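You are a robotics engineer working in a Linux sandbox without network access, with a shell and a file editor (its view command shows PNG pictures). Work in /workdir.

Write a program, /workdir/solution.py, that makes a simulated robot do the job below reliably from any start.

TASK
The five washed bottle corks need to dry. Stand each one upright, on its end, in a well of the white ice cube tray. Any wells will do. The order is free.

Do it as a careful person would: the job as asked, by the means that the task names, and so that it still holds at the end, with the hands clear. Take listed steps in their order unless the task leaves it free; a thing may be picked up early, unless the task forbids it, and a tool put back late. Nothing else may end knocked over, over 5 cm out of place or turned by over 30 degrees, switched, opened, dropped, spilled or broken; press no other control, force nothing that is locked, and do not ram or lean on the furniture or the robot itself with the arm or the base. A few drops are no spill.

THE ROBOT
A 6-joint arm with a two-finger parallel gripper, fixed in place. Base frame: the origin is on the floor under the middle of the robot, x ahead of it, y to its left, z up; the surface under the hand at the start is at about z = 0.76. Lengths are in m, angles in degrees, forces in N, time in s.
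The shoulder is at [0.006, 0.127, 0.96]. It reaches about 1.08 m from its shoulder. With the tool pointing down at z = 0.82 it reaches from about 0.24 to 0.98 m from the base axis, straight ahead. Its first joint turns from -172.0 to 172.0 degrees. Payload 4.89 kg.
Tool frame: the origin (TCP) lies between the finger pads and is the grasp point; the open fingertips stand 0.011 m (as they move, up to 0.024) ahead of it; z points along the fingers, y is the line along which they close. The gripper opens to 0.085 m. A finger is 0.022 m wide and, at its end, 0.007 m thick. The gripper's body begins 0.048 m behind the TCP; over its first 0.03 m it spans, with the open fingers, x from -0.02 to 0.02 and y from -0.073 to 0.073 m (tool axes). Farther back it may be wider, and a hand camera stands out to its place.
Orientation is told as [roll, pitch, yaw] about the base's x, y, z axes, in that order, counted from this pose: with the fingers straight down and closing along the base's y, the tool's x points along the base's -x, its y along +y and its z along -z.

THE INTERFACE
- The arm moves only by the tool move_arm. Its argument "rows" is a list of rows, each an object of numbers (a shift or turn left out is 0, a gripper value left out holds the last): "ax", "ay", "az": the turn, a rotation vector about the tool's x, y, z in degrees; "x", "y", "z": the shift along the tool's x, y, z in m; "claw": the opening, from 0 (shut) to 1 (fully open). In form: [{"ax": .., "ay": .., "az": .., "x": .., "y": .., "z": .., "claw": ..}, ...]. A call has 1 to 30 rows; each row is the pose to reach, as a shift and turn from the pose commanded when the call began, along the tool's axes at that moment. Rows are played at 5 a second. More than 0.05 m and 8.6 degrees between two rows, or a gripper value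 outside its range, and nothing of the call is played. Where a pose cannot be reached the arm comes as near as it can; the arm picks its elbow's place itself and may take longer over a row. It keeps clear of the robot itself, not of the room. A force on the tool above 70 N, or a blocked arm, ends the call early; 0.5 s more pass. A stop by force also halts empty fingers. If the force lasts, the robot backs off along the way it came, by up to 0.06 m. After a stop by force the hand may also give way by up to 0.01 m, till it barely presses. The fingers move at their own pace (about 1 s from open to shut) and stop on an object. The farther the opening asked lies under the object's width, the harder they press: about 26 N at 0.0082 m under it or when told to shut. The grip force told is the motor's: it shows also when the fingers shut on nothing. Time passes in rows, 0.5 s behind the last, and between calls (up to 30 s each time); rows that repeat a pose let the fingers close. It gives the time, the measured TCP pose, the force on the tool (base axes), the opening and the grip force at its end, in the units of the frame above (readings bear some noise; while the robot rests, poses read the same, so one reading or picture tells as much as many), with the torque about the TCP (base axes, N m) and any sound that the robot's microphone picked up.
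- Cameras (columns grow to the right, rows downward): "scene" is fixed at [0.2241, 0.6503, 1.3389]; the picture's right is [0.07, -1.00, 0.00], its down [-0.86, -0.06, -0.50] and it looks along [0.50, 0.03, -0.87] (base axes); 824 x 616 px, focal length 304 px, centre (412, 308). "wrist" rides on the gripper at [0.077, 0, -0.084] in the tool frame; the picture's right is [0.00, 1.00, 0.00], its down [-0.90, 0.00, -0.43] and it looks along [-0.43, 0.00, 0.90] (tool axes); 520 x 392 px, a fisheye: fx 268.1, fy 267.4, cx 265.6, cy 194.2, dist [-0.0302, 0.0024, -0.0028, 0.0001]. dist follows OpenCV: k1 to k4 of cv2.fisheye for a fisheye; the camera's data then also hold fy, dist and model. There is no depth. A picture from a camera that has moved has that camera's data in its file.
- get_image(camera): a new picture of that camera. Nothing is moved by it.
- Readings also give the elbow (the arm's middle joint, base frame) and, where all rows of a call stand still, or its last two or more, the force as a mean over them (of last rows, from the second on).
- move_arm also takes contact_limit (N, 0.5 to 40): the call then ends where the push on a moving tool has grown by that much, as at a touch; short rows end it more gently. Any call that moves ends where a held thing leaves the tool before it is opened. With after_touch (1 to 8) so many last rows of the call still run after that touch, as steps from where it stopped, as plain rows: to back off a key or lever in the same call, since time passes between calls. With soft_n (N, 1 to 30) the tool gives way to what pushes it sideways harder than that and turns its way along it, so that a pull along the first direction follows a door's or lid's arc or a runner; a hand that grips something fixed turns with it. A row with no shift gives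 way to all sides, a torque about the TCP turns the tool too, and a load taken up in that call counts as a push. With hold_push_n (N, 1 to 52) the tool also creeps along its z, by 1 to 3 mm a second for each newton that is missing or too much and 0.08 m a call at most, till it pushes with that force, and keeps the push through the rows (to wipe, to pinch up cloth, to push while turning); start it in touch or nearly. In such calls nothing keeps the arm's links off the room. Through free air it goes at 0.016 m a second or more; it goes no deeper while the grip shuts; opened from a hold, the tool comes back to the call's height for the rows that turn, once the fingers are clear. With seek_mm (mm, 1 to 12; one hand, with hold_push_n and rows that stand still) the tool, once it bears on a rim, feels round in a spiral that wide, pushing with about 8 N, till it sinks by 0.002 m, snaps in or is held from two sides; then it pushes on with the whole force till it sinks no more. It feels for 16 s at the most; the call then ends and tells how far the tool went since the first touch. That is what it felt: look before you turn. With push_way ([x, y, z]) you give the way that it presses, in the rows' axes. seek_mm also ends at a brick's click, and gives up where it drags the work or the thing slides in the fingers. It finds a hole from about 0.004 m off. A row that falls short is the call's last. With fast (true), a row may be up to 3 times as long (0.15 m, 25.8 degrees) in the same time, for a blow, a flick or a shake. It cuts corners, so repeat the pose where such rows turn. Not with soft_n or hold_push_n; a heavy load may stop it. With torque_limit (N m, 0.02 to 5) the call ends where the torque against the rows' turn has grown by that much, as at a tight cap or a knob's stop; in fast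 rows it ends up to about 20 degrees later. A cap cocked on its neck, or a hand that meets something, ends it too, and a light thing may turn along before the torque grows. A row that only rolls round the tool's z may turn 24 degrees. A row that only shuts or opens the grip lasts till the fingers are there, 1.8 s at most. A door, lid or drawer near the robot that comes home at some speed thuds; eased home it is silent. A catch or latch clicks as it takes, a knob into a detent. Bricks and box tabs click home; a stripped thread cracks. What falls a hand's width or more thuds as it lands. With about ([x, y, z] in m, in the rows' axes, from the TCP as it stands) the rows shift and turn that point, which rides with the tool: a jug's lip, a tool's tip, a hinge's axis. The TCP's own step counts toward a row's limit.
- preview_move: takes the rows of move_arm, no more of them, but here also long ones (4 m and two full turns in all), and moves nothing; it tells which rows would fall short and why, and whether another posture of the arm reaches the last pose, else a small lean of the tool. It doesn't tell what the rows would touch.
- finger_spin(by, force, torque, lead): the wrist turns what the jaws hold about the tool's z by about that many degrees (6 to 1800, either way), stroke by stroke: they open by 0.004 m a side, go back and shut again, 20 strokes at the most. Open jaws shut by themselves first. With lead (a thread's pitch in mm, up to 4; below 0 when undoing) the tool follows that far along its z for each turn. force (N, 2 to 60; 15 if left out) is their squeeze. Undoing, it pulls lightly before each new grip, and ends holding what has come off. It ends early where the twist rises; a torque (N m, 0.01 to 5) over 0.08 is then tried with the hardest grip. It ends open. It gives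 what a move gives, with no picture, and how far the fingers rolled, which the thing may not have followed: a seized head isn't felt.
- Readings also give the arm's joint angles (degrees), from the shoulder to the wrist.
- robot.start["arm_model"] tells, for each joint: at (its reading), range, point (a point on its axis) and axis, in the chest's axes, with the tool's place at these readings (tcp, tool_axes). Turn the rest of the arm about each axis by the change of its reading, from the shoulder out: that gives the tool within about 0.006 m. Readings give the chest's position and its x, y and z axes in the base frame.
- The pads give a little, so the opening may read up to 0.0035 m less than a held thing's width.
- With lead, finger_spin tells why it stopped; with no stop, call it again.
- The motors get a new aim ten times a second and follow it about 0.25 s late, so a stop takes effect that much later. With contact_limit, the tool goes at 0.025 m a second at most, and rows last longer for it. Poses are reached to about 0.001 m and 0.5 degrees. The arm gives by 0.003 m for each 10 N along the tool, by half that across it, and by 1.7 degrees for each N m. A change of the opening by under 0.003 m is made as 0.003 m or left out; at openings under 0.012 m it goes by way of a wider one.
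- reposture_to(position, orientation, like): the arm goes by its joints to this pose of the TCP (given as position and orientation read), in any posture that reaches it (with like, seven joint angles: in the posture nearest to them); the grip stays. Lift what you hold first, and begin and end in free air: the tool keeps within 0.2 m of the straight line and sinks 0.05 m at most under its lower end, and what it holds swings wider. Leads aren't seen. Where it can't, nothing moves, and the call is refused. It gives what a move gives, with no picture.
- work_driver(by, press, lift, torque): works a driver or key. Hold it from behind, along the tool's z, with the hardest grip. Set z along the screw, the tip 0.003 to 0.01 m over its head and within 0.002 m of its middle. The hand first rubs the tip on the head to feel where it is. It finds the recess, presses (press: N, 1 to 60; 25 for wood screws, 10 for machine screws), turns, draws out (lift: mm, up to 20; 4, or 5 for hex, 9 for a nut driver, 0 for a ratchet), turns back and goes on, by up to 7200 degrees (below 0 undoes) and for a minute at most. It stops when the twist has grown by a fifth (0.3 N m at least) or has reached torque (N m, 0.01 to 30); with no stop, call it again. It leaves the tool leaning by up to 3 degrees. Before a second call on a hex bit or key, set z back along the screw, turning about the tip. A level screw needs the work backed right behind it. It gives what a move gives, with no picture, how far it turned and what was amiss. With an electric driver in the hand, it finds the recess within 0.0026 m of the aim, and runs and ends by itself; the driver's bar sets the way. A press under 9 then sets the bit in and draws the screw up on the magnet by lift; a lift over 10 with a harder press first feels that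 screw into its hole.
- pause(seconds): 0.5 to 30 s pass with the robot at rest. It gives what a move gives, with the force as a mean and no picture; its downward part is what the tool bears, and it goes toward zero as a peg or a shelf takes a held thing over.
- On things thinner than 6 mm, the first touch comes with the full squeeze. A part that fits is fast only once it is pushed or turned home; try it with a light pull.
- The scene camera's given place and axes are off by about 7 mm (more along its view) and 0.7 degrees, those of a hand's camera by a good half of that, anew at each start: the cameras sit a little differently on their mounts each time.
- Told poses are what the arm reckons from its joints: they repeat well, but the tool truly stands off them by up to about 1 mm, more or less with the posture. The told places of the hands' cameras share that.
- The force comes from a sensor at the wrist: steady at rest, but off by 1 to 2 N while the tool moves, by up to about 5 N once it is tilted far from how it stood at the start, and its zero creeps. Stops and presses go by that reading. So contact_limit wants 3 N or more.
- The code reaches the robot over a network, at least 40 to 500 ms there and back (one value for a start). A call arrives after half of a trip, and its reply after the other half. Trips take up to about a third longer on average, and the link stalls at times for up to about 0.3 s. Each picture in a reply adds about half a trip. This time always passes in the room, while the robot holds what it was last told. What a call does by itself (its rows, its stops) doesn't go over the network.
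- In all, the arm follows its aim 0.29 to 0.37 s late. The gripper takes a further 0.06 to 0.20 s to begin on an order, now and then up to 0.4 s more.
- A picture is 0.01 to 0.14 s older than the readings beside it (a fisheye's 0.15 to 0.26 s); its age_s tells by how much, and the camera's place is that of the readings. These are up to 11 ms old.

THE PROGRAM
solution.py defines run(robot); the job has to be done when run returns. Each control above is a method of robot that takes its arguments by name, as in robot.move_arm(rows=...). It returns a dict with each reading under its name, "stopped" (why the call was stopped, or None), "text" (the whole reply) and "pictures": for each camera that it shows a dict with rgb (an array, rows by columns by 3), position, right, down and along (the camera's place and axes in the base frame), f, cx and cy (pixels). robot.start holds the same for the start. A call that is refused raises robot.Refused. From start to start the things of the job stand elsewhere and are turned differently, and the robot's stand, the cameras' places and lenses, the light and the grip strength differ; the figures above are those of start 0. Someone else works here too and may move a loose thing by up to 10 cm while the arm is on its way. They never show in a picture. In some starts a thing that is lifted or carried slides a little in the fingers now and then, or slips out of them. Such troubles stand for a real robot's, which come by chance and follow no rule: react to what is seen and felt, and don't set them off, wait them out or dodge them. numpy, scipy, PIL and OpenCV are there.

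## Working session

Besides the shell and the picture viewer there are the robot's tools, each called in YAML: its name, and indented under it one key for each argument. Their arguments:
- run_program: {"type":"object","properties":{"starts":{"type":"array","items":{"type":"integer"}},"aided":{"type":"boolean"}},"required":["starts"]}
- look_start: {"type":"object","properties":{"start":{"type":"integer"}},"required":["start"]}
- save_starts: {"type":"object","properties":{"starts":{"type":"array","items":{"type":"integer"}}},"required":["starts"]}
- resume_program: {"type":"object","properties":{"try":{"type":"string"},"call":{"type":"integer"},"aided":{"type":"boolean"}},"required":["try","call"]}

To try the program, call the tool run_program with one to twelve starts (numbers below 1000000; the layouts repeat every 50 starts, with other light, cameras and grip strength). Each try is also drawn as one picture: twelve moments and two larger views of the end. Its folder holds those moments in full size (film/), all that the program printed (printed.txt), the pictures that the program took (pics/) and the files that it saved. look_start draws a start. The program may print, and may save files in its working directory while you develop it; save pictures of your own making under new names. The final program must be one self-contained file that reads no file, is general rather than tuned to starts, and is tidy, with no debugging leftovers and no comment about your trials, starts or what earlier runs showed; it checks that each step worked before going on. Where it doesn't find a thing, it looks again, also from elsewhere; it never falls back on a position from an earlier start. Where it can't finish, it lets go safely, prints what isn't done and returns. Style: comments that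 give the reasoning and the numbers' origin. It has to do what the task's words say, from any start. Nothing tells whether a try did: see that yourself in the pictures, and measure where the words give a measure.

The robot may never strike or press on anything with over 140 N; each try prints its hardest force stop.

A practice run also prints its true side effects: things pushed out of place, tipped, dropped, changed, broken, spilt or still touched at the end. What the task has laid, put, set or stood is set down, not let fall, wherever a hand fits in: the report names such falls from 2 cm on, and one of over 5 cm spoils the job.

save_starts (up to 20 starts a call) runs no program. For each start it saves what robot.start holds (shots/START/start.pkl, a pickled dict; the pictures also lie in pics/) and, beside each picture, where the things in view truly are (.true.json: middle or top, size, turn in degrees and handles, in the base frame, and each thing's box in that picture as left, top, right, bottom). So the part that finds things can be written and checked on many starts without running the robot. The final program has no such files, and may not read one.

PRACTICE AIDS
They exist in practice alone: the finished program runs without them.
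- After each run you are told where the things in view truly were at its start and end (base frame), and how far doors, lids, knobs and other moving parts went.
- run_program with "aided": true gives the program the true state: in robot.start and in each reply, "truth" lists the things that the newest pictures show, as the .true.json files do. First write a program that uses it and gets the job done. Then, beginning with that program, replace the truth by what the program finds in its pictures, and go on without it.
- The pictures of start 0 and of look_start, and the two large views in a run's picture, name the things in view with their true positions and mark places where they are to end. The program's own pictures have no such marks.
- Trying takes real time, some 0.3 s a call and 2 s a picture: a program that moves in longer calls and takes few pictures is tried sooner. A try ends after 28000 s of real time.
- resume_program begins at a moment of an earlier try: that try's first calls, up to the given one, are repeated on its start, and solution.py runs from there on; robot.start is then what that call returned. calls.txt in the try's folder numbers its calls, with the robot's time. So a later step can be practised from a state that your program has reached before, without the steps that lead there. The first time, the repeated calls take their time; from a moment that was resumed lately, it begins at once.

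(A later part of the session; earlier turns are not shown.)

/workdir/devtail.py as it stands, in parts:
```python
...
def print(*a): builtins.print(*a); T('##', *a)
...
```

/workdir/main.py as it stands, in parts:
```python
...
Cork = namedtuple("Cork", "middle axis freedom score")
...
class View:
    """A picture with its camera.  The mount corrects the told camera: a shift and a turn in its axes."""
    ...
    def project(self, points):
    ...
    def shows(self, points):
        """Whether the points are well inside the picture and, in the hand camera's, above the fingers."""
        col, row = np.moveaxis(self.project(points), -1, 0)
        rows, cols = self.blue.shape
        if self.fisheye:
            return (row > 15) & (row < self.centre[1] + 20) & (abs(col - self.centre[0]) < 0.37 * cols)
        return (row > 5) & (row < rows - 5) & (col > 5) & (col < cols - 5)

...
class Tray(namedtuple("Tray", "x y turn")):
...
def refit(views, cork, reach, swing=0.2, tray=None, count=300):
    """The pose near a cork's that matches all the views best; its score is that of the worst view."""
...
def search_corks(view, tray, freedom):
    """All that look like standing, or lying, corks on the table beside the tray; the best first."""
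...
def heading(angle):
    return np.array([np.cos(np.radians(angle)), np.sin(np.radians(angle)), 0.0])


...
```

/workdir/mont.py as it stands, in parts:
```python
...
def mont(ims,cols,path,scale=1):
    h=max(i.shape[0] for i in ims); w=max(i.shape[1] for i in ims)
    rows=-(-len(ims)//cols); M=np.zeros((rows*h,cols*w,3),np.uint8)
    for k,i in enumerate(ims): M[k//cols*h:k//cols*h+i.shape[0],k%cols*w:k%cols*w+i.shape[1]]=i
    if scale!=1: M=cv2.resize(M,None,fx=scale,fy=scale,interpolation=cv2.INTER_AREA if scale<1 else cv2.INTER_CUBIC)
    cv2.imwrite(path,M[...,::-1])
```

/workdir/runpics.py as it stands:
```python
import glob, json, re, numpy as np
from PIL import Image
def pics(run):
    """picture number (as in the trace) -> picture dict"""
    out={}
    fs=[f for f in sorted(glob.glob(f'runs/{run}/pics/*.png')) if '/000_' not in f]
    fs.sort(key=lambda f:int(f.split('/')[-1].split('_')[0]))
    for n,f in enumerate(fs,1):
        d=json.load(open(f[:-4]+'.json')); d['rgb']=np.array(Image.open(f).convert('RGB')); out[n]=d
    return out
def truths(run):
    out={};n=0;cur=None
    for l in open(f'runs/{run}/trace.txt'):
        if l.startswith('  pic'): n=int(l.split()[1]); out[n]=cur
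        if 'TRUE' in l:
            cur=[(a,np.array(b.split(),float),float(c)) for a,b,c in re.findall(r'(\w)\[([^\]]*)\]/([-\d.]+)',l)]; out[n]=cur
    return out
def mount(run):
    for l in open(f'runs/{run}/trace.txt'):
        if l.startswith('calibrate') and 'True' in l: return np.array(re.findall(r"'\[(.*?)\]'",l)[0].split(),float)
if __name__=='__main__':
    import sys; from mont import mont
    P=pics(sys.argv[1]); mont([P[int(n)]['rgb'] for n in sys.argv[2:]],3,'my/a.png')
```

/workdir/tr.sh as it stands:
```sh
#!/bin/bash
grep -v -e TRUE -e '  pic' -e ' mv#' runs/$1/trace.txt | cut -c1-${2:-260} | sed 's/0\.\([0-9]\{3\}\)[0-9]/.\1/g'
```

```bash
cd /workdir && ./tr.sh 019_start36 250 | sed -n 1,120p
```

```text
calibrate () -> True ('(0.400, 0.564, 2.916)', '[.004 .002 .003 .002 -.003 -.002]') 2.2s
inspect ([.320 .440 .780]) -> ((V8, V9), (C([.322 .449 .780] t0 S 0.80), C([.410 .349 .780] t0 S 0.76)), (C([.322 .448 .780] t0 S 0.81), C([.410 .348 .780] t0 S 0.77), C([.569 .397 .780] t0 S 0.67)))  2.9s
best_grip (C([.322 .449 .780] t0 S 0.80)) -> (([-.000 .000 .033], 0, None), 70, 0)  0.1s
  close (V8, V9, V10) C([.322 .448 .780] t0 S 0.80) 0.84
  close (V9, V10, V11) C([.322 .448 .780] t0 S 0.80) 0.85
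see_hold (V12) -> None ([-.000 .000 .035], -0.070, None) 0.0s
track_tray (V12) -> True ('(0.400, 0.563, 2.916)', '0.91') 0.2s
lower ([.302 .608 .764], 437.088) -> True  0.0s
  well 12 (V13) C([.302 .606 .784] t0 S 0.89) [0.21] [0.89]
verify (C([.302 .608 .784] t0 S 1.00), 12) -> C([.302 .608 .784] t0 S 1.00)  0.0s
inspect ([.410 .349 .780]) -> ((V14, V15), (C([.360 .271 .780] t0 S 0.76), C([.411 .350 .780] t0 S 0.72), C([.570 .397 .780] t0 S 0.68)), (C([.362 .271 .780] t0 S 0.80), C([.570 .397 .780] t0 S 0.76), C([.412 0.3
best_grip (C([.411 .350 .780] t0 S 0.72)) -> (([-.000 .000 .033], 0, None), 50, 0)  0.1s
  close (V14, V15, V16) C([.411 .349 .780] t0 S 0.71) 0.76
  close (V15, V16, V17) C([.411 .349 .780] t0 S 0.68) 0.77
DROP .0737926905089212
## Setback: injected drop.
back_off () -> None  0.0s
track_tray (V19) -> True ('(0.400, 0.564, 2.917)', '0.96') 0.2s
  well 12 (V18, V19) C([.302 .607 .784] t0 S 0.70) [0.35 0.35] [0.79 0.7 ]
check_tray () -> ((V18, V19), ()) {12} 0.3s
inspect ([.345 .479 .780]) -> ((V20, V21), (C([.383 .499 .770] t90 L 0.81), C([.569 .398 .780] t0 S 0.61)), ())  2.3s
best_grip (C([.383 .499 .770] t90 L 0.81)) -> None  0.0s
best_grip (C([.383 .499 .770] t90 L 0.81)) -> None  0.0s
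best_grip (C([.383 .499 .770] t90 L 0.81)) -> None  0.0s
## Setback: the hand cannot get at a cork.
back_off () -> None  0.0s
inspect ([.383 .499 .770]) -> ((V22, V23), (C([.383 .498 .770] t90 L 0.79), C([.569 .398 .780] t0 S 0.62)), ())  2.2s
best_grip (C([.383 .498 .770] t90 L 0.79)) -> None  0.0s
best_grip (C([.383 .498 .770] t90 L 0.79)) -> None  0.0s
best_grip (C([.383 .498 .770] t90 L 0.79)) -> None  0.0s
## Setback: the hand cannot get at a cork.
back_off () -> None  0.0s
inspect ([.383 .498 .770]) -> ((V24, V25), (C([.383 .498 .770] t90 L 0.77)), (C([.569 .398 .780] t0 S 0.70)))  2.2s
best_grip (C([.383 .498 .770] t90 L 0.77)) -> None  0.0s
best_grip (C([.383 .498 .770] t90 L 0.77)) -> None  0.0s
best_grip (C([.383 .498 .770] t90 L 0.77)) -> None  0.0s
## Setback: the hand cannot get at a cork.
back_off () -> None  0.0s
inspect ([.383 .498 .770]) -> ((V26, V27), (C([.383 .499 .770] t90 L 0.72)), ())  2.1s
best_grip (C([.383 .499 .770] t90 L 0.72)) -> None  0.0s
best_grip (C([.383 .499 .770] t90 L 0.72)) -> None  0.0s
best_grip (C([.383 .499 .770] t90 L 0.72)) -> None  0.0s
## Setback: the hand cannot get at a cork.
back_off () -> None  0.0s
inspect ([.383 .499 .770]) -> ((V28, V29), (C([.383 .498 .770] t90 L 0.78), C([.569 .398 .780] t0 S 0.64)), (C([.569 .398 .780] t0 S 0.68)))  2.4s
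inspect ([.569 .398 .780]) -> ((V30, V31), (C([.384 .500 .770] t90 L 0.82), C([.571 .398 .780] t0 S 0.68)), (C([.570 .398 .780] t0 S 0.69)))  2.5s
best_grip (C([.571 .398 .780] t0 S 0.68)) -> (([-.000 .000 .033], 0, None), 40, 0)  0.1s
  close (V30, V31, V32) C([.570 .398 .780] t0 S 0.67) 0.78
  close (V31, V32, V33) C([.571 .397 .780] t0 S 0.64) 0.76
see_hold (V34) -> None ([.000 .000 .034], -0.294, None) 0.0s
lower ([.411 .349 .760], 20) -> True  0.0s
verify (C([.411 .349 .780] t0 S 1.00), None) -> C([.411 .349 .780] t0 S 1.00)  0.0s
inspect ([.411 .349 .780]) -> ((V35, V36), (C([.383 .498 .770] t90 L 0.79), C([.361 .271 .780] t0 S 0.75), C([.410 .350 .780] t0 S 0.70)), (C([.361 .271 .780] t0 S 0.83), C([.410 .350 .780] t0 S 0.70)))  3.1s
replace (C([.571 .398 .780] t0 S 0.68)) -> (C([.410 .350 .780] t0 S 0.70), (V35, V36))  3.5s
change_of_top ((V16, C([.411 .349 .780] t0 S 0.80)), (V37, C([.411 .350 .780] t0 S 0.75))) -> -.02182607  0.0s
change_of_top ((V17, C([.411 .348 .780] t0 S 0.79)), (V38, C([.410 .349 .780] t0 S 0.82))) -> -.01543892  0.0s
unlikeness (C([.410 .350 .780] t0 S 0.70)) -> .0181325  0.1s
best_grip (C([.410 .350 .780] t0 S 0.70)) -> (([-.000 .000 .023], -40, 0), 260, 90)  0.7s
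  close (V35, V36, V39) C([.410 .350 .780] t0 S 0.70) 0.88
  close (V36, V39, V40) C([.410 .350 .780] t0 S 0.70) 0.78
lower ([.411 .349 .760], 340) -> True  0.0s
verify (C([.411 .349 .770] t90 L 1.00), None) -> C([.411 .349 .770] t90 L 1.00)  0.0s
inspect ([.411 .349 .770]) -> ((V42, V43), (C([.383 .499 .770] t90 L 0.78), C([.360 .271 .780] t0 S 0.77), C([.411 .351 .770] t90 L 0.73)), (C([.360 .271 .780] t0 S 0.82)))  3.0s
replace (C([.410 .350 .780] t0 S 0.70)) -> (C([.411 .351 .770] t90 L 0.72), (V42, V43))  4.3s
best_grip (C([.411 .351 .770] t90 L 0.72)) -> (([-.003 .000 .026], 50.000, None), 158.278, -90.000)  0.1s
  close (V42, V43, V44) C([.411 .351 .770] t90 L 0.72) 0.79
  close (V43, V44, V45) C([.411 .351 .770] t90 L 0.76) 0.76
see_hold (V46) -> None ([-.003 .000 .026], 50.000, None) 0.0s
lower ([.411 .349 .760], 260) -> True  0.0s
verify (C([.411 .349 .780] t0 S 1.00), None) -> C([.411 .349 .780] t0 S 1.00)  0.0s
inspect ([.411 .349 .780]) -> ((V47, V48), (C([.383 .499 .770] t90 L 0.78), C([.360 .271 .780] t0 S 0.78), C([.411 .350 .780] t0 S 0.74)), (C([.360 .271 .780] t0 S 0.84), C([.411 .350 .780] t0 S 0.74)))  2.9s
replace (C([.411 .351 .770] t90 L 0.72)) -> (C([.411 .350 .780] t0 S 0.74), (V47, V48))  3.3s
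change_of_top ((V16, C([.411 .349 .780] t0 S 0.80)), (V49, C([.411 .349 .780] t0 S 0.79))) -> .00484662  0.0s
change_of_top ((V17, C([.411 .348 .780] t0 S 0.79)), (V50, C([.411 .349 .780] t0 S 0.82))) -> .01360118  0.0s
unlikeness (C([.411 .350 .780] t0 S 0.74)) -> .0097239  0.1s
best_grip (C([.411 .350 .780] t0 S 0.74)) -> (([-.000 .000 .033], 0, None), 70, 0)  0.1s
  close (V47, V48, V51) C([.411 .350 .780] t0 S 0.73) 0.81
  close (V48, V51, V52) C([.411 .349 .780] t0 S 0.73) 0.79
DROP .0711406018616806
## Setback: injected drop.
back_off () -> None  0.0s
track_tray (V54) -> True ('(0.400, 0.564, 2.917)', '0.96') 0.2s
  well 12 (V53, V54) C([.302 .606 .784] t0 S 0.71) [0.35 0.36] [0.79 0.71]
check_tray () -> ((V53, V54), ()) {12} 0.3s
inspect ([.361 .505 .780]) -> ((V55, V56), (C([.315 .477 .770] t90 L 0.74), C([.383 .499 .770] t90 L 0.73)), ())  2.3s
best_grip (C([.315 .477 .770] t90 L 0.74)) -> (([-.003 .000 .026], 50.000, None), 12.718, -90.000)  0.1s
  close (V55, V56, V57) C([.315 .477 .770] t90 L 0.74) 0.81
  close (V56, V57, V58) C([.316 .477 .770] t90 L 0.74) 0.84
see_hold (V59) -> None ([-.003 .000 .026], 50.000, None) 0.0s
lower ([.411 .349 .760], 260) -> True  0.0s
verify (C([.411 .349 .780] t0 S 1.00), None) -> C([.411 .349 .780] t0 S 1.00)  0.0s
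inspect ([.411 .349 .780]) -> ((V60, V61), (C([.383 .499 .770] t90 L 0.79), C([.410 .351 .780] t0 S 0.77), C([.360 .272 .780] t0 S 0.67)), (C([.410 .351 .780] t0 S 0.78), C([.360 .272 .780] t0 S 0.77)))  3.0s
replace (C([.315 .477 .770] t90 L 0.74)) -> (C([.410 .351 .780] t0 S 0.77), (V60, V61))  3.4s
change_of_top ((V51, C([.411 .349 .780] t0 S 0.82)), (V62, C([.410 .350 .780] t0 S 0.79))) -> -.001072657  0.0s
change_of_top ((V52, C([.410 .349 .780] t0 S 0.79)), (V63, C([.410 .349 .780] t0 S 0.83))) -> .003001995  0.0s
unlikeness (C([.410 .351 .780] t0 S 0.77)) -> .000964669  0.1s
best_grip (C([.410 .351 .780] t0 S 0.77)) -> (([-.000 .000 .033], 0, None), 100, 0)  0.1s
  close (V60, V61, V64) C([.411 .350 .780] t0 S 0.76) 0.80
  close (V61, V64, V65) C([.411 .350 .780] t0 S 0.73) 0.78
see_hold (V66) -> None ([-.000 .000 .033], 0, None) 0.0s
track_tray (V66) -> True ('(0.400, 0.563, 2.916)', '0.89') 0.2s
lower ([.326 .557 .764], 437.119) -> True  0.0s
  well 11 (V67) C([.326 .558 .784] t0 S 0.85) [0.19] [0.85]
verify (C([.326 .557 .784] t0 S 1.00), 11) -> C([.326 .557 .784] t0 S 1.00)  0.0s
inspect ([.360 .271 .780]) -> ((V68, V69), (C([.360 .271 .780] t0 S 0.68)), (C([.360 .271 .780] t0 S 0.68)))  3.2s
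best_grip (C([.360 .271 .780] t0 S 0.68)) -> (([-.000 .000 .033], 0, None), 100, 0)  0.1s
  close (V68, V69, V70) C([.360 .271 .780] t0 S 0.67) 0.79
  close (V69, V70, V71) C([.360 .270 .780] t0 S 0.64) 0.78
see_hold (V72) -> None ([-.000 .000 .033], 0, None) 0.0s
track_tray (V72) -> True ('(0.400, 0.564, 2.916)', '0.94') 0.2s
lower ([.439 .577 .764], 437.099) -> True  0.0s
  well 4 (V73) C([.439 .578 .784] t0 S 0.84) [0.19] [0.84]
verify (C([.439 .577 .784] t0 S 1.00), 4) -> C([.439 .577 .784] t0 S 1.00)  0.0s
inspect ([.061 .515 .780]) -> ((V75, V76), (), ())  3.1s
inspect ([.513 .997 .780]) -> ((V77, V78), (), ())  2.6s
inspect ([.061 .480 .780]) -> ((V79, V80), (), ())  3.1s
inspect ([.061 .582 .780]) -> ((V81, V82), (), ())  3.2s
inspect ([.037 .512 .780]) -> ((V83, V84), (), (C([.061 .410 .780] t0 S 0.68)))  3.5s
inspect ([.061 .410 .780]) -> ((V85, V86), (), ())  3.3s
inspect ([.349 .479 .780]) -> ((V87, V88), (C([.384 .498 .770] t90 L 0.80)), ())  2.6s
```

```bash
cd /workdir && grep -n "short" runs/019_start36/trace.txt runs/019_start29/trace.txt | grep mv | cut -c1-380 | head -14; ./tr.sh 019_start4 250 | tail -32
```

```text
runs/019_start36/trace.txt:593:  mv#373 24 t1002 [-0.0129, 0.3941, 0.99] [0.0, -1.0, 57.1] j6 24.1 w 0.0846 F   ["out of reach, approached as far as the arm can: row 20 (row 20: the arm would meet the robot's body; short by 0.013 m and 1.0 degrees)"]
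runs/019_start36/trace.txt:679:  mv#427 25 t1157 [-0.0161, 0.3923, 0.9893] [-0.2, -0.7, 93.5] j6 -12.2 w 0.0846 F   ["out of reach, approached as far as the arm can: row 21 (row 21: the arm would meet the robot's body; short by 0.011 m and 1.0 degrees)"]
runs/019_start36/trace.txt:767:  mv#481 25 t1312 [-0.016, 0.3928, 0.9894] [-0.2, -1.0, 70.6] j6 11.1 w 0.0846 F   ["out of reach, approached as far as the arm can: row 21 (row 21: the arm would meet the robot's body; short by 0.011 m and 1.0 degrees)"]
runs/019_start36/trace.txt:867:  mv#543 24 t1496 [-0.0165, 0.3935, 0.9904] [0.1, -1.0, 47.5] j6 34.2 w 0.0846 F   ["out of reach, approached as far as the arm can: row 20 (row 20: the arm would meet the robot's body; short by 0.011 m and 1.0 degrees)"]
runs/019_start36/trace.txt:959:  mv#601 26 t1673 [-0.0133, 0.3925, 0.9908] [-0.2, -0.5, 84.8] j6 -3.7 w 0.0846 F   ["out of reach, approached as far as the arm can: row 22 (row 22: the arm would meet the robot's body; short by 0.014 m and 1.0 degrees)"]
runs/019_start36/trace.txt:1077:  mv#675 24 t1896 [-0.0136, 0.3942, 0.9903] [0.0, -1.0, 62.1] j6 19.1 w 0.0846 F   ["out of reach, approached as far as the arm can: row 20 (row 20: the arm would meet the robot's body; short by 0.013 m and 1.0 degrees)"]
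runs/019_start36/trace.txt:1169:  mv#733 25 t2072 [-0.0126, 0.3924, 0.9889] [-0.1, -0.8, 99.0] j6 -18.2 w 0.0846 F   ["out of reach, approached as far as the arm can: row 21 (row 21: the arm would meet the robot's body; short by 0.013 m and 1.0 degrees)"]
runs/019_start36/trace.txt:1269:  mv#795 22 t2259 [-0.0168, 0.3914, 0.9896] [0.0, -0.1, 75.7] j6 5.8 w 0.0846 F   ["out of reach, approached as far as the arm can: row 18 (row 18: the arm would meet the robot's body; short by 0.009 m and 1.0 degrees)"]
runs/019_start36/trace.txt:1375:  mv#861 24 t2457 [-0.0162, 0.3936, 0.9898] [-0.1, -1.1, 53.0] j6 28.8 w 0.0846 F   ["out of reach, approached as far as the arm can: row 20 (row 20: the arm would meet the robot's body; short by 0.011 m and 1.0 degrees)"]
runs/019_start36/trace.txt:1461:  mv#915 26 t2622 [-0.0155, 0.3937, 0.9911] [0.2, -0.6, 89.4] j6 -8.3 w 0.0846 F   ["out of reach, approached as far as the arm can: row 22 (row 22: the arm would meet the robot's body; short by 0.013 m and 1.0 degrees)"]
runs/019_start29/trace.txt:439:  mv#276 25 t742 [0.0403, 0.3804, 0.9896] [0.0, -0.2, 82.5] j6 -10.2 w 0.0852 F   ["out of reach, approached as far as the arm can: row 19 (row 19: the arm would meet the robot's body; short by 0.021 m and 1.0 degrees)"]
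  well 12 (V18, V19) C([.228 .723 .784] t0 S 0.77) [0.34 0.38] [0.79 0.77]
check_tray () -> ((V18, V19), (C([.311 .651 .800] t61 A 0.70))) {12} 6.4s
best_grip (C([.311 .651 .800] t61 A 0.70)) -> (([-.002 .000 .037], -11.356, None), 164.552, 61.356)  2.3s
  close (V18, V19, V22) C([.311 .651 .798] t61 A 0.77) 0.77
  close (V19, V22, V23) C([.311 .651 .797] t61 A 0.78) 0.79
DROP .02240240849370864
## Setback: injected drop.
back_off () -> None  0.0s
track_tray (V25) -> True ('(0.321, 0.670, 2.834)', '0.96') 0.2s
  well 9 (V24, V25) C([.280 .661 .784] t0 S 0.04) [0.41 0.4 ] [0.33 0.04]
anyhow_at_well ((V24, V25), 9) -> C([.283 .659 .791] t83 A 0.91)  1.8s
  well 9 (V24, V25, V26, V27) C([.282 .661 .784] t0 S 0.03) [0.41 0.4  0.39 0.39] [0.29 0.04 0.1  0.03]
anyhow_at_well ((V24, V25, V26, V27), 9) -> C([.283 .659 .791] t86 A 0.86)  3.1s
  well 12 (V24, V25) C([.228 .723 .784] t0 S 0.76) [0.38 0.38] [0.8  0.76]
check_tray () -> ((V24, V25), (C([.283 .659 .791] t86 A 0.86))) {12} 5.4s
## Traceback (most recent call last):
  File "solution.py", line 1228, in run
    try: j.run()
         ~~~~~^^
  File "solution.py", line 1158, in run
    if self.setbacks > 15 or not self.step():
                                 ~~~~~~~~~^^
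  File "solution.py", line 1137, in step
    cork = min(cork, end_for_end(cork), key=lambda way: strain_to_stand(way, self.tray, self.in_the_way))
  File "solution.py", line 1137, in <lambda>
    cork = min(cork, end_for_end(cork), key=lambda way: strain_to_stand(way, self.tray, self.in_the_way))
                                                        ~~~~~~~~~~~~~~~^^^^^^^^^^^^^^^^^^^^^^^^^^^^^^^^^
  File "solution.py", line 692, in strain_to_stand
    return min(cost + strain(pose_for(hold, cork.middle, yaw, tilt), hold.width + APPROACH, tray, corks)
               for cost, hold, tilt, yaws in standing_grips(cork) for yaw in yaws)
ValueError: min() iterable argument is empty
```

```bash
cd /workdir && for s in 3 2 1; do echo "== $s"; ./tr.sh 019_start$s 200 | grep -v -e '  close' -e see_hold -e '^verify' | awk '/DROP/{c=26} c-->0'; done; grep TRUE runs/019_start3/trace.txt | tail -1
```

```text
== 3
DROP .0333391429966003
## Setback: injected drop.
back_off () -> None  0.0s
track_tray (V26) -> True ('(0.526, 0.636, 3.078)', '0.98') 0.2s
  well 8 (V25, V26) C([.493 .660 .784] t0 S 0.82) [0.52 0.46] [0.82 0.87]
  well 9 (V25, V26) C([.487 .619 .784] t0 S 0.46) [0.56 0.52] [0.57 0.46]
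anyhow_at_well ((V25, V26), 9) -> C([.485 .617 .784] t23 A 0.82)  1.8s
  well 12 (V25, V26) C([.423 .662 .784] t0 S 0.77) [0.52 0.52] [0.8  0.77]
check_tray () -> ((V25, V26), ()) {8, 9, 12} 2.2s
inspect ([.478 .570 .780]) -> ((V27, V28), (), ())  2.4s
inspect ([.457 .358 .780]) -> ((V30, V31), (C([.444 .357 .780] t0 S 0.67)), (C([.444 .357 .780] t0 S 0.67)))  3.2s
best_grip (C([.444 .357 .780] t0 S 0.67)) -> (([-.000 .000 .033], 0, None), 90, 0)  0.1s
DROP .0839059063837858
## Setback: injected drop.
back_off () -> None  0.0s
track_tray (V35) -> True ('(0.526, 0.636, 3.078)', '0.98') 0.2s
  well 8 (V34, V35) C([.493 .659 .784] t0 S 0.82) [0.51 0.48] [0.85 0.82]
  well 9 (V34, V35) C([.487 .620 .784] t0 S 0.43) [0.54 0.51] [0.56 0.43]
anyhow_at_well ((V34, V35), 9) -> C([.485 .619 .784] t20 A 0.79)  1.6s
  well 12 (V34, V35) C([.424 .662 .784] t0 S 0.74) [0.5  0.53] [0.77 0.74]
check_tray () -> ((V34, V35), ()) {8, 9, 12} 2.0s
inspect ([.527 .565 .780]) -> ((V36, V37), (C([.528 .566 .780] t0 S 0.86), C([.746 .646 .780] t0 S 0.76)), (C([.529 .566 .780] t0 S 0.87), C([.746 .646 .780] t0 S 0.77)))
best_grip (C([.528 .566 .780] t0 S 0.86)) -> (([-.000 .000 .033], 0, None), 90, 0)  0.2s
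track_tray (V40) -> True ('(0.526, 0.636, 3.078)', '0.95') 0.2s
lower ([.562 .656 .764], 446.364) -> True  0.0s
  well 4 (V41) C([.563 .655 .784] t0 S 0.86) [0.45] [0.86]
inspect ([.746 .646 .780]) -> ((V42, V43), (C([.746 .648 .780] t0 S 0.75)), (C([.746 .647 .780] t0 S 0.76)))  2.4s
best_grip (C([.746 .648 .780] t0 S 0.75)) -> (([-.007 .000 .034], 15, None), 240, 0)  0.2s
track_tray (V46) -> True ('(0.527, 0.637, 3.079)', '0.89') 0.2s
lower ([.630 .607 .764], 266.334) -> True  0.0s
  well 1 (V47) C([.630 .607 .784] t0 S 0.82) [0.39] [0.82]
track_tray (V49) -> True ('(0.526, 0.636, 3.078)', '0.98') 0.2s
  well 1 (V48, V49) C([.629 .605 .784] t0 S 0.78) [0.44 0.44] [0.78 0.87]
  well 4 (V48, V49) C([.563 .656 .784] t0 S 0.76) [0.36 0.32] [0.76 0.86]
  well 8 (V48, V49) C([.492 .659 .784] t0 S 0.81) [0.47 0.44] [0.87 0.81]
  well 9 (V48, V49) C([.487 .618 .784] t0 S 0.36) [0.53 0.48] [0.55 0.36]
anyhow_at_well ((V48, V49), 9) -> C([.485 .619 .783] t20 A 0.82)  1.6s
  well 9 (V48, V49, V50, V51) C([.487 .619 .784] t0 S 0.26) [0.53 0.48 0.51 0.5 ] [0.51 0.4  0.26 0.28]
== 2
DROP .02903229594276116
## Setback: injected drop.
back_off () -> None  0.0s
track_tray (V19) -> True ('(0.534, 0.507, 1.231)', '0.85') 0.2s
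  well 0 (V18, V19) C([.518 .400 .784] t0 S 0.77) [0.46 0.43] [0.77 0.85]
  well 2 (V18, V19) C([.530 .436 .784] t0 S -0.12) [0.46 0.07] [-0.12  0.23]
anyhow_at_well ((V18, V19), 2) -> C([.520 .410 .813] t67 A 0.64)  0.9s
  well 2 (V18, V19, V20, V21) C([.532 .435 .784] t0 S -0.16) [ 0.46  0.07 -0.05 -0.2 ] [-0.16  0.04  0.08  0.1 ]
anyhow_at_well ((V18, V19, V20, V21), 2) -> None  1.5s
  well 3 (V18, V19) C([.492 .451 .784] t0 S -0.05) [0.33 0.  ] [-0.05  0.17]
anyhow_at_well ((V18, V19), 3) -> C([.511 .463 .812] t1 A 0.83)  0.9s
  well 3 (V18, V19, V22, V23) C([.491 .451 .784] t0 S -0.10) [0.33 0.   0.45 0.  ] [-0.05  0.15 -0.1   0.19]
anyhow_at_well ((V18, V19, V22, V23), 3) -> C([.511 .464 .812] t1 A 0.81)  1.7s
  well 4 (V18, V19) C([.542 .467 .784] t0 S -0.01) [0.02 0.25] [-0.01  0.5 ]
anyhow_at_well ((V18, V19), 4) -> C([.518 .452 .806] t35 A 0.62)  0.9s
  well 4 (V18, V19, V24, V25) C([.543 .470 .784] t0 S 0.15) [ 0.02  0.25 -0.06  0.31] [0.15 0.41 0.25 0.28]
anyhow_at_well ((V18, V19, V24, V25), 4) -> None  1.7s
  well 5 (V18, V19) C([.497 .484 .784] t0 S -0.03) [0.37 0.34] [-0.03  0.55]
anyhow_at_well ((V18, V19), 5) -> C([.511 .463 .812] t0 A 0.83)  1.1s
check_tray () -> ((V18, V19), (C([.511 .463 .812] t0 A 0.83))) {0} 9.7s
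best_grip (C([.511 .463 .812] t0 A 0.83)) -> (([-.000 .000 .033], 0, None), 310, 0)  0.1s
DROP .0712924789670776
## Setback: injected drop.
back_off () -> None  0.0s
track_tray (V29) -> True ('(0.533, 0.507, 1.230)', '0.86') 0.2s
  well 0 (V28, V29) C([.518 .401 .784] t0 S 0.72) [0.46 0.45] [0.72 0.82]
  well 2 (V28, V29) C([.530 .434 .784] t0 S -0.12) [0.48 0.44] [-0.03 -0.12]
anyhow_at_well ((V28, V29), 2) -> C([.526 .455 .799] t4 A 0.66)  1.3s
  well 2 (V28, V29, V30, V31) C([.528 .434 .784] t0 S -0.16) [ 0.48  0.44  0.49 -0.03] [-0.06 -0.16 -0.    0.16]
anyhow_at_well ((V28, V29, V30, V31), 2) -> C([.530 .453 .813] t25 A 0.55)  2.0s
  well 4 (V28, V29) C([.543 .469 .784] t0 S 0.39) [0.35 0.42] [0.39 0.5 ]
anyhow_at_well ((V28, V29), 4) -> C([.523 .458 .812] t1 A 0.85)  1.3s
check_tray () -> ((V28, V29), (C([.523 .458 .812] t1 A 0.85))) {0} 5.1s
best_grip (C([.523 .458 .812] t1 A 0.85)) -> (([-.000 .000 .033], 0, None), 0, 0)  0.1s
track_tray (V34) -> True ('(0.534, 0.506, 1.231)', '0.79') 0.2s
lower ([.489 .447 .764], 340.483) -> True  0.0s
  well 3 (V35) C([.488 .448 .784] t0 S 0.74) [0.42] [0.74]
track_tray (V37) -> True ('(0.533, 0.506, 1.230)', '0.88') 0.2s
  well 0 (V36, V37) C([.519 .401 .784] t0 S 0.75) [0.47 0.42] [0.75 0.82]
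  well 3 (V36, V37) C([.489 .448 .784] t0 S 0.82) [0.51 0.45] [0.82 0.84]
check_tray () -> ((V36, V37), ()) {0, 3} 0.3s
inspect ([.194 .698 .780]) -> ((V39, V40), (C([.206 .688 .780] t0 S 0.78)), (C([.206 .688 .780] t0 S 0.86)))  3.0s
best_grip (C([.206 .688 .780] t0 S 0.78)) -> (([-.000 .000 .033], 0, None), 30, 0)  0.1s
track_tray (V43) -> True ('(0.534, 0.507, 1.231)', '0.85') 0.2s
lower ([.542 .466 .764], 340.500) -> True  0.0s
  well 4 (V44) C([.542 .467 .784] t0 S 0.79) [0.47] [0.79]
inspect ([.762 .656 .780]) -> ((V46, V47), (C([.775 .651 .780] t0 S 0.80), C([.700 .596 .780] t0 S 0.76)), (C([.775 .651 .780] t0 S 0.80), C([.700 .595 .780] t0 S 0.79)))
== 1
DROP .086431962072499
## Setback: injected drop.
back_off () -> None  0.0s
track_tray (V13) -> True ('(0.349, 0.625, 0.469)', '0.94') 0.2s
check_tray () -> ((V12, V13), ()) set() 0.3s
inspect ([.262 .531 .780]) -> ((V14, V15), (), ())  2.7s
inspect ([.538 .377 .780]) -> ((V16, V17), (C([.538 .377 .780] t0 S 0.70), C([.622 .369 .780] t0 S 0.70)), (C([.622 .369 .780] t0 S 0.81), C([.538 .378 .780] t0 S 0.79)))
best_grip (C([.538 .377 .780] t0 S 0.70)) -> (([-.000 .000 .033], 0, None), 90, 0)  0.1s
DROP .05918423940771995
## Setback: injected drop.
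back_off () -> None  0.0s
track_tray (V21) -> True ('(0.349, 0.625, 0.469)', '0.97') 0.2s
  well 2 (V20, V21) C([.294 .572 .784] t0 S 0.85) [0.43 0.43] [0.85 0.85]
check_tray () -> ((V20, V21), ()) {2} 0.3s
inspect ([.298 .553 .780]) -> ((V22, V23), (C([.586 .499 .780] t0 S 0.80)), (C([.586 .499 .780] t0 S 0.80)))  2.6s
inspect ([.622 .369 .780]) -> ((V24, V25), (C([.623 .369 .780] t0 S 0.75)), (C([.623 .370 .780] t0 S 0.76)))  3.3s
best_grip (C([.623 .369 .780] t0 S 0.75)) -> (([-.000 .000 .033], 0, None), 70, 0)  0.1s
track_tray (V28) -> True ('(0.349, 0.625, 0.470)', '0.92') 0.2s
lower ([.307 .628 .764], 116.886) -> True  0.0s
  well 5 (V29) C([.307 .627 .784] t0 S 0.77) [0.32] [0.77]
inspect ([.586 .499 .780]) -> ((V30, V31), (C([.587 .498 .780] t0 S 0.70)), (C([.588 .498 .780] t0 S 0.72)))  2.6s
best_grip (C([.587 .498 .780] t0 S 0.70)) -> (([-.000 .000 .033], 0, None), 70, 0)  0.1s
track_tray (V34) -> True ('(0.349, 0.625, 0.469)', '0.88') 0.2s
lower ([.370 .660 .764], 116.912) -> True  0.0s
  well 9 (V35) C([.371 .659 .784] t0 S 0.85) [0.4] [0.85]
inspect ([.656 .730 .780]) -> ((V37, V38), (C([.824 .644 .780] t0 S 0.66)), (C([.824 .644 .780] t0 S 0.76)))  2.8s
inspect ([.824 .644 .780]) -> ((V39, V40), (C([.825 .644 .780] t0 S 0.77)), (C([.824 .644 .780] t0 S 0.82)))  2.8s
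best_grip (C([.825 .644 .780] t0 S 0.77)) -> (([-.011 .000 .034], 25, None), 240, 0)  0.4s
track_tray (V43) -> True ('(0.349, 0.625, 0.469)', '0.98') 0.2s
lower ([.358 .605 .764], 296.873) -> True  0.0s
  well 6 (V44) C([.359 .605 .784] t0 S 0.89) [0.39] [0.89]
inspect ([.089 .543 .780]) -> ((V46, V47), (), ())  3.4s
inspect ([.342 .857 .780]) -> ((V48, V49), (), ())  2.9s
inspect ([.378 .690 .780]) -> ((V50, V51), (), ())  2.1s
    TRUE c[0.485 0.618 0.787]/20 i[0.525 0.636 0.776]/177.0 c[0.63 0.607 0.784]/0 c[0.562 0.657 0.784]/0 c[0.421 0.663 0.784]/0 c[0.492 0.659 0.784]/0 r[0.55 0.85 0.812]/-90.0 s[0.32 0.86 0.764]/0.0 c[0.823 0.791 0.789]/-127.0 b[0.32 0.98 0.792]/23.0
```

```bash
cd /workdir && python runpics.py 019_start36 18 20 21 && cp my/a.png my/b.png && python runpics.py 019_start4 24 26 27 && python -c "
import cv2,numpy as np
cv2.imwrite('my/a.png',np.vstack([cv2.imread('my/b.png'),cv2.imread('my/a.png')]))"
```

```text
(no output)
```

View /workdir/my/a.png

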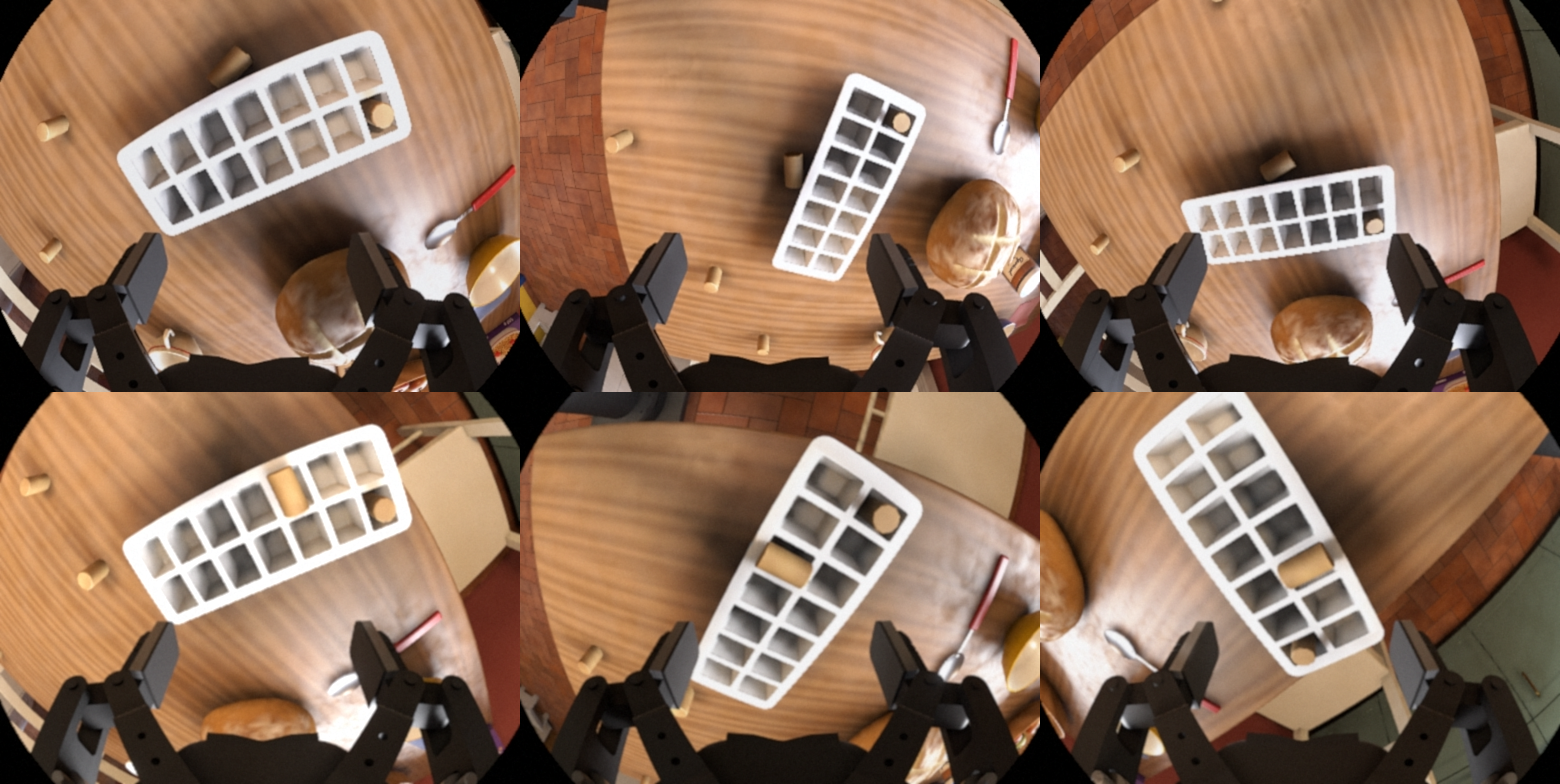

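```bash
cd /workdir && ./tr.sh 019_start1 200 | grep -v -e '  close' -e see_hold -e '^verify' | sed -n '28,80p'; grep TRUE runs/019_start1/trace.txt | sed -n '3,8p' | cut -c1-200; ./tr.sh 019_start2 200 | grep -B8 -A8 "no place"; ./tr.sh 019_start29 200 | grep -v -e '  close' -e see_hold -e '^verify' | awk '/DROP/{c=22} c-->0'
```

```text
  well 9 (V35) C([.371 .659 .784] t0 S 0.85) [0.4] [0.85]
inspect ([.656 .730 .780]) -> ((V37, V38), (C([.824 .644 .780] t0 S 0.66)), (C([.824 .644 .780] t0 S 0.76)))  2.8s
inspect ([.824 .644 .780]) -> ((V39, V40), (C([.825 .644 .780] t0 S 0.77)), (C([.824 .644 .780] t0 S 0.82)))  2.8s
best_grip (C([.825 .644 .780] t0 S 0.77)) -> (([-.011 .000 .034], 25, None), 240, 0)  0.4s
track_tray (V43) -> True ('(0.349, 0.625, 0.469)', '0.98') 0.2s
lower ([.358 .605 .764], 296.873) -> True  0.0s
  well 6 (V44) C([.359 .605 .784] t0 S 0.89) [0.39] [0.89]
inspect ([.089 .543 .780]) -> ((V46, V47), (), ())  3.4s
inspect ([.342 .857 .780]) -> ((V48, V49), (), ())  2.9s
inspect ([.378 .690 .780]) -> ((V50, V51), (), ())  2.1s
inspect ([.294 .508 .780]) -> ((V52, V53), (C([.314 .528 .770] t90 L 0.74)), ())  2.8s
best_grip (C([.314 .528 .770] t90 L 0.74)) -> None  0.0s
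best_grip (C([.314 .528 .770] t90 L 0.74)) -> (([.009 .000 .034], -40.000, None), -13.050, 90.000)  0.0s
lower ([.538 .377 .760], 20) -> True  0.0s
inspect ([.538 .377 .780]) -> ((V57, V58), (C([.539 .379 .780] t0 S 0.69)), (C([.540 .378 .780] t0 S 0.71)))  3.2s
replace (C([.314 .528 .770] t90 L 0.74)) -> (C([.539 .379 .780] t0 S 0.69), (V57, V58))  3.6s
change_of_top ((V18, C([.539 .377 .780] t0 S 0.82)), (V59, C([.538 .378 .780] t0 S 0.82))) -> .082855  0.0s
change_of_top ((V19, C([.539 .376 .780] t0 S 0.80)), (V60, C([.539 .377 .780] t0 S 0.81))) -> .0734018  0.0s
unlikeness (C([.539 .379 .780] t0 S 0.69)) -> .07712836  0.1s
best_grip (C([.539 .379 .780] t0 S 0.69)) -> (([-.000 .000 .023], -40, 0), 260, 90)  0.8s
lower ([.538 .377 .760], 340) -> True  0.0s
inspect ([.538 .377 .770]) -> ((V64, V65), (C([.538 .375 .770] t90 L 0.76)), ())  3.3s
replace (C([.539 .379 .780] t0 S 0.69)) -> (C([.538 .375 .770] t90 L 0.76), (V64, V65))  4.7s
best_grip (C([.538 .375 .770] t90 L 0.76)) -> (([.002 .000 .027], -40.000, None), -20.771, 90.000)  0.1s
lower ([.538 .377 .760], 20) -> True  0.0s
inspect ([.538 .377 .780]) -> ((V69, V70), (C([.539 .378 .780] t0 S 0.78)), (C([.539 .378 .780] t0 S 0.78)))  3.0s
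replace (C([.538 .375 .770] t90 L 0.76)) -> (C([.539 .378 .780] t0 S 0.78), (V69, V70))  3.4s
change_of_top ((V18, C([.539 .377 .780] t0 S 0.82)), (V71, C([.538 .376 .780] t0 S 0.77))) -> .0935954  0.0s
change_of_top ((V19, C([.539 .376 .780] t0 S 0.80)), (V72, C([.540 .377 .780] t0 S 0.82))) -> .0936713  0.0s
unlikeness (C([.539 .378 .780] t0 S 0.78)) -> .0931333  0.1s
best_grip (C([.539 .378 .780] t0 S 0.78)) -> (([-.000 .000 .023], -40, 0), 260, 90)  0.8s
lower ([.538 .377 .760], 340) -> True  0.0s
inspect ([.538 .377 .770]) -> ((V76, V77), (C([.539 .375 .770] t90 L 0.77)), ())  3.5s
replace (C([.539 .378 .780] t0 S 0.78)) -> (C([.539 .375 .770] t90 L 0.77), (V76, V77))  4.9s
best_grip (C([.539 .375 .770] t90 L 0.77)) -> (([.002 .000 .027], -40.000, None), -22.945, 90.000)  0.1s
lower ([.538 .377 .760], 20) -> True  0.0s
inspect ([.538 .377 .780]) -> ((V81, V82), (C([.539 .377 .780] t0 S 0.76)), (C([.539 .378 .780] t0 S 0.77)))  3.3s
replace (C([.539 .375 .770] t90 L 0.77)) -> (C([.539 .377 .780] t0 S 0.77), (V81, V82))  3.7s
best_grip (C([.539 .377 .780] t0 S 0.77)) -> (([-.000 .000 .033], 0, None), 70, 0)  0.1s
track_tray (V85) -> True ('(0.348, 0.627, 0.449)', '0.91') 0.2s
lower ([.433 .692 .764], 116.865) -> True  0.0s
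  well 13 (V86) C([.434 .691 .784] t0 S 0.83) [0.42] [0.83]
track_tray (V88) -> True ('(0.348, 0.627, 0.449)', '0.92') 0.2s
  well 2 (V87, V88) C([.291 .575 .784] t0 S 0.83) [0.41 0.42] [0.83 0.83]
  well 5 (V87, V88) C([.307 .629 .784] t0 S 0.79) [0.43 0.41] [0.83 0.79]
  well 6 (V87, V88) C([.358 .607 .784] t0 S 0.86) [0.33 0.36] [0.86 0.91]
  well 9 (V87, V88) C([.370 .661 .784] t0 S 0.78) [0.33 0.34] [0.79 0.78]
  well 13 (V87, V88) C([.433 .692 .784] t0 S 0.70) [0.35 0.37] [0.7  0.74]
anyhow_at_well ((V87, V88), 13) -> C([.434 .690 .783] t8 A 0.79)  1.5s
check_tray () -> ((V87, V88), ()) {2, 5, 6, 9, 13} 2.0s
## All five corks stand upright in wells of the tray.
    TRUE c[0.824 0.643 0.78]/0 i[0.348 0.625 0.776]/-153.0 c[0.623 0.369 0.78]/0 c[0.538 0.377 0.78]/0 c[0.368 0.329 0.78]/0 c[0.586 0.498 0.78]/0 s[0.27 0.86 0.764]/0.0 r[0.5 0.85 0.812]/-90.0 b[0.27
    TRUE c[0.824 0.643 0.78]/0 i[0.348 0.625 0.776]/-153.0 c[0.623 0.369 0.78]/0 c[0.538 0.377 0.78]/0 c[0.368 0.329 0.78]/0 c[0.586 0.498 0.78]/0
    TRUE i[0.348 0.625 0.776]/-153.0 c[0.623 0.369 0.78]/0 c[0.538 0.377 0.78]/0 c[0.368 0.329 0.78]/0 c[0.586 0.498 0.78]/0
    TRUE c[0.824 0.643 0.78]/0 i[0.348 0.625 0.776]/-153.0 c[0.623 0.369 0.78]/0 c[0.538 0.377 0.78]/0 c[0.368 0.329 0.78]/0 c[0.586 0.498 0.78]/0
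    TRUE c[0.824 0.643 0.78]/0 i[0.348 0.625 0.776]/-153.0 c[0.623 0.369 0.78]/0 c[0.538 0.377 0.78]/0 c[0.313 0.529 0.771]/90 c[0.586 0.498 0.78]/0 s[0.27 0.86 0.764]/0.0 r[0.5 0.85 0.812]/-90.0 b[0.
    TRUE i[0.348 0.625 0.776]/-153.0 c[0.623 0.369 0.78]/0 c[0.538 0.377 0.78]/0 c[0.313 0.529 0.771]/90 c[0.586 0.498 0.78]/0 s[0.27 0.86 0.764]/0.0 r[0.5 0.85 0.812]/-90.0 b[0.27 0.98 0.792]/23.0
  well 4 (V44) C([.542 .467 .784] t0 S 0.79) [0.47] [0.79]
verify (C([.542 .466 .784] t0 S 1.00), 4) -> C([.542 .466 .784] t0 S 1.00)  0.0s
inspect ([.762 .656 .780]) -> ((V46, V47), (C([.775 .651 .780] t0 S 0.80), C([.700 .596 .780] t0 S 0.76)), (C([.775 .651 .780] t0 S 0.80), C([.700 .595 .780] t0 S 0.79)))
best_grip (C([.775 .651 .780] t0 S 0.80)) -> (([-.007 .000 .034], 15, None), 230, 0)  0.6s
  close (V46, V47, V48) C([.775 .651 .780] t0 S 0.80) 0.88
  close (V47, V48, V49) C([.775 .651 .780] t0 S 0.80) 0.84
see_hold (V50) -> None ([-.008 -.000 .035], 14.390, None) 0.0s
track_tray (V50) -> False ('(0.534, 0.507, 1.231)', '0.25') 0.2s
## Setback: no place would take the cork.
lower ([.452 .641 .760], 280) -> True  0.0s
back_off () -> None  0.1s
track_tray (V52) -> True ('(0.534, 0.507, 1.231)', '0.90') 0.2s
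  well 0 (V51, V52) C([.518 .400 .784] t0 S 0.75) [0.45 0.41] [0.75 0.83]
  well 3 (V51, V52) C([.489 .448 .784] t0 S 0.79) [0.5  0.44] [0.79 0.81]
  well 4 (V51, V52) C([.542 .467 .784] t0 S 0.85) [0.48 0.42] [0.86 0.85]
check_tray () -> ((V51, V52), ()) {0, 3, 4} 0.4s
inspect ([.452 .641 .780]) -> ((V53, V54), (C([.453 .642 .780] t0 S 0.75), C([.699 .594 .780] t0 S 0.71)), (C([.454 .641 .780] t0 S 0.75), C([.698 .594 .780] t0 S 0.71)))
DROP .0929011859226158
## Setback: injected drop.
back_off () -> None  0.0s
track_tray (V13) -> True ('(0.420, 0.586, 0.077)', '0.94') 0.2s
  well 6 (V12, V13) C([.418 .562 .784] t0 S 0.14) [0.18 0.09] [0.24 0.14]
anyhow_at_well ((V12, V13), 6) -> None  0.5s
  well 7 (V12, V13) C([.415 .607 .784] t0 S 0.11) [0.15 0.14] [0.36 0.11]
anyhow_at_well ((V12, V13), 7) -> None  0.7s
check_tray () -> ((V12, V13), ()) set() 1.6s
inspect ([.290 .528 .780]) -> ((V14, V15), (C([.265 .487 .770] t90 L 0.81)), (C([.473 .413 .780] t0 S 0.73)))  3.0s
best_grip (C([.265 .487 .770] t90 L 0.81)) -> (([-.003 .000 .026], 50.000, None), 53.318, -90.000)  0.0s
lower ([.270 .373 .760], 280) -> True  0.0s
inspect ([.270 .373 .780]) -> ((V19, V20), (C([.271 .374 .780] t0 S 0.71)), (C([.270 .374 .780] t0 S 0.72), C([.253 .263 .780] t0 S 0.70), C([.228 .265 .780] t0 S 0.69)))
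replace (C([.265 .487 .770] t90 L 0.81)) -> (C([.271 .374 .780] t0 S 0.71), (V19, V20))  3.5s
change_of_top ((V10, C([.270 .373 .780] t0 S 0.77)), (V21, C([.272 .372 .780] t0 S 0.67))) -> 0.000  0.0s
change_of_top ((V11, C([.270 .373 .780] t0 S 0.77)), (V22, C([.270 .372 .780] t0 S 0.81))) -> 0.000  0.0s
unlikeness (C([.271 .374 .780] t0 S 0.71)) -> 0.000  0.1s
best_grip (C([.271 .374 .780] t0 S 0.71)) -> (([-.000 .000 .033], 0, None), 90, 0)  0.1s
DROP .0982299348342439
## Setback: injected drop.
back_off () -> None  0.0s
track_tray (V26) -> True ('(0.419, 0.586, 0.077)', '0.94') 0.2s
  well 6 (V25, V26) C([.418 .561 .784] t0 S 0.11) [0.15 0.11] [0.32 0.11]
anyhow_at_well ((V25, V26), 6) -> None  0.7s
  well 7 (V25, V26) C([.419 .605 .784] t0 S 0.07) [0.18 0.17] [0.07 0.47]
anyhow_at_well ((V25, V26), 7) -> None  0.8s
check_tray () -> ((V25, V26), ()) set() 1.9s
inspect ([.300 .508 .780]) -> ((V27, V28), (C([.333 .512 .770] t90 L 0.81), C([.474 .413 .780] t0 S 0.71)), (C([.474 .413 .780] t0 S 0.71)))  2.8s
best_grip (C([.333 .512 .770] t90 L 0.81)) -> (([-.007 .000 .015], 0, 270), -257.714, 0)  1.8s
lower ([.345 .479 .760], 0) -> True  0.0s
inspect ([.345 .479 .770]) -> ((V32, V33), (C([.345 .479 .770] t90 L 0.83), C([.473 .413 .780] t0 S 0.69)), (C([.473 .413 .780] t0 S 0.69)))  2.7s
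replace (C([.333 .512 .770] t90 L 0.81)) -> (C([.345 .479 .770] t90 L 0.83), (V32, V33))  5.1s
best_grip (C([.345 .479 .770] t90 L 0.83)) -> (([.002 .000 .027], -40.000, None), -89.907, 90.000)  0.1s
lower ([.272 .373 .760], 20) -> True  0.0s
inspect ([.272 .373 .780]) -> ((V37, V38), (C([.272 .375 .780] t0 S 0.72), C([.472 .413 .780] t0 S 0.67)), (C([.474 .413 .780] t0 S 0.74), C([.272 .375 .780] t0 S 0.73)))
replace (C([.345 .479 .770] t90 L 0.83)) -> (C([.272 .375 .780] t0 S 0.72), (V37, V38))  3.9s
change_of_top ((V23, C([.271 .374 .780] t0 S 0.73)), (V39, C([.272 .375 .780] t0 S 0.70))) -> 0.000  0.0s
change_of_top ((V24, C([.272 .373 .780] t0 S 0.79)), (V40, C([.272 .374 .780] t0 S 0.73))) -> 0.000  0.0s
unlikeness (C([.272 .375 .780] t0 S 0.72)) -> 0.000  0.1s
best_grip (C([.272 .375 .780] t0 S 0.72)) -> (([-.000 .000 .033], 0, None), 70, 0)  0.1s
```

```bash
cd /workdir && python - <<'EOF'
from runpics import *; from mont import mont
P1=pics('019_start1'); P2=pics('019_start2')
mont([P1[14]['rgb'],P1[15]['rgb'],P1[54]['rgb'],P1[55]['rgb'],P2[50]['rgb'],P1[22]['rgb']],3,'my/a.png')
import main as m
mt=mount('019_start1'); tray=m.Tray(.349,.625,.469)
for n in (14,15,22,23,52,53):
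    v=m.View(P1[n],mt); c=m.Cork(np.array([.313,.529,.771]),m.heading(-13),m.LYING,0)
    r=m.refit([v],c,.001,swing=.1); print(n,v.shows(c.middle),np.round(v.project(c.middle)),round(r.score,2),[ (np.round(k.middle,3).tolist(),round(k.score,2)) for k in m.search_corks(v,tray,m.LYING)][:4])
EOF
```

```text
14 True [251. 178.] 0.45 [([0.116, 0.617, 0.771], np.float64(0.76)), ([0.162, 0.265, 0.771], np.float64(0.65)), ([0.068, 0.618, 0.771], np.float64(0.61)), ([0.272, 0.266, 0.771], np.float64(0.58))]
15 True [224. 151.] 0.7 [([0.124, 0.399, 0.771], np.float64(0.71)), ([0.315, 0.528, 0.771], np.float64(0.7)), ([0.103, 0.59, 0.771], np.float64(0.65)), ([0.07, 0.529, 0.771], np.float64(0.55))]
22 True [242. 133.] 0.62 [([0.113, 0.608, 0.771], np.float64(0.69)), ([0.314, 0.529, 0.771], np.float64(0.62)), ([0.074, 0.555, 0.771], np.float64(0.56)), ([0.043, 0.577, 0.771], np.float64(0.53))]
23 True [260. 119.] 0.85 [([0.314, 0.529, 0.771], np.float64(0.85)), ([0.596, 0.497, 0.771], np.float64(0.59)), ([0.595, 0.467, 0.771], np.float64(0.56)), ([0.097, 0.567, 0.771], np.float64(0.56))]
52 True [265. 163.] 0.74 [([0.315, 0.528, 0.771], np.float64(0.74)), ([0.104, 0.585, 0.771], np.float64(0.64)), ([0.071, 0.524, 0.771], np.float64(0.57)), ([0.126, 0.465, 0.771], np.float64(0.54))]
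53 True [245. 153.] 0.89 [([0.314, 0.529, 0.771], np.float64(0.89)), ([0.125, 0.513, 0.771], np.float64(0.57)), ([0.124, 0.413, 0.771], np.float64(0.56)), ([0.126, 0.295, 0.771], np.float64(0.54))]
```

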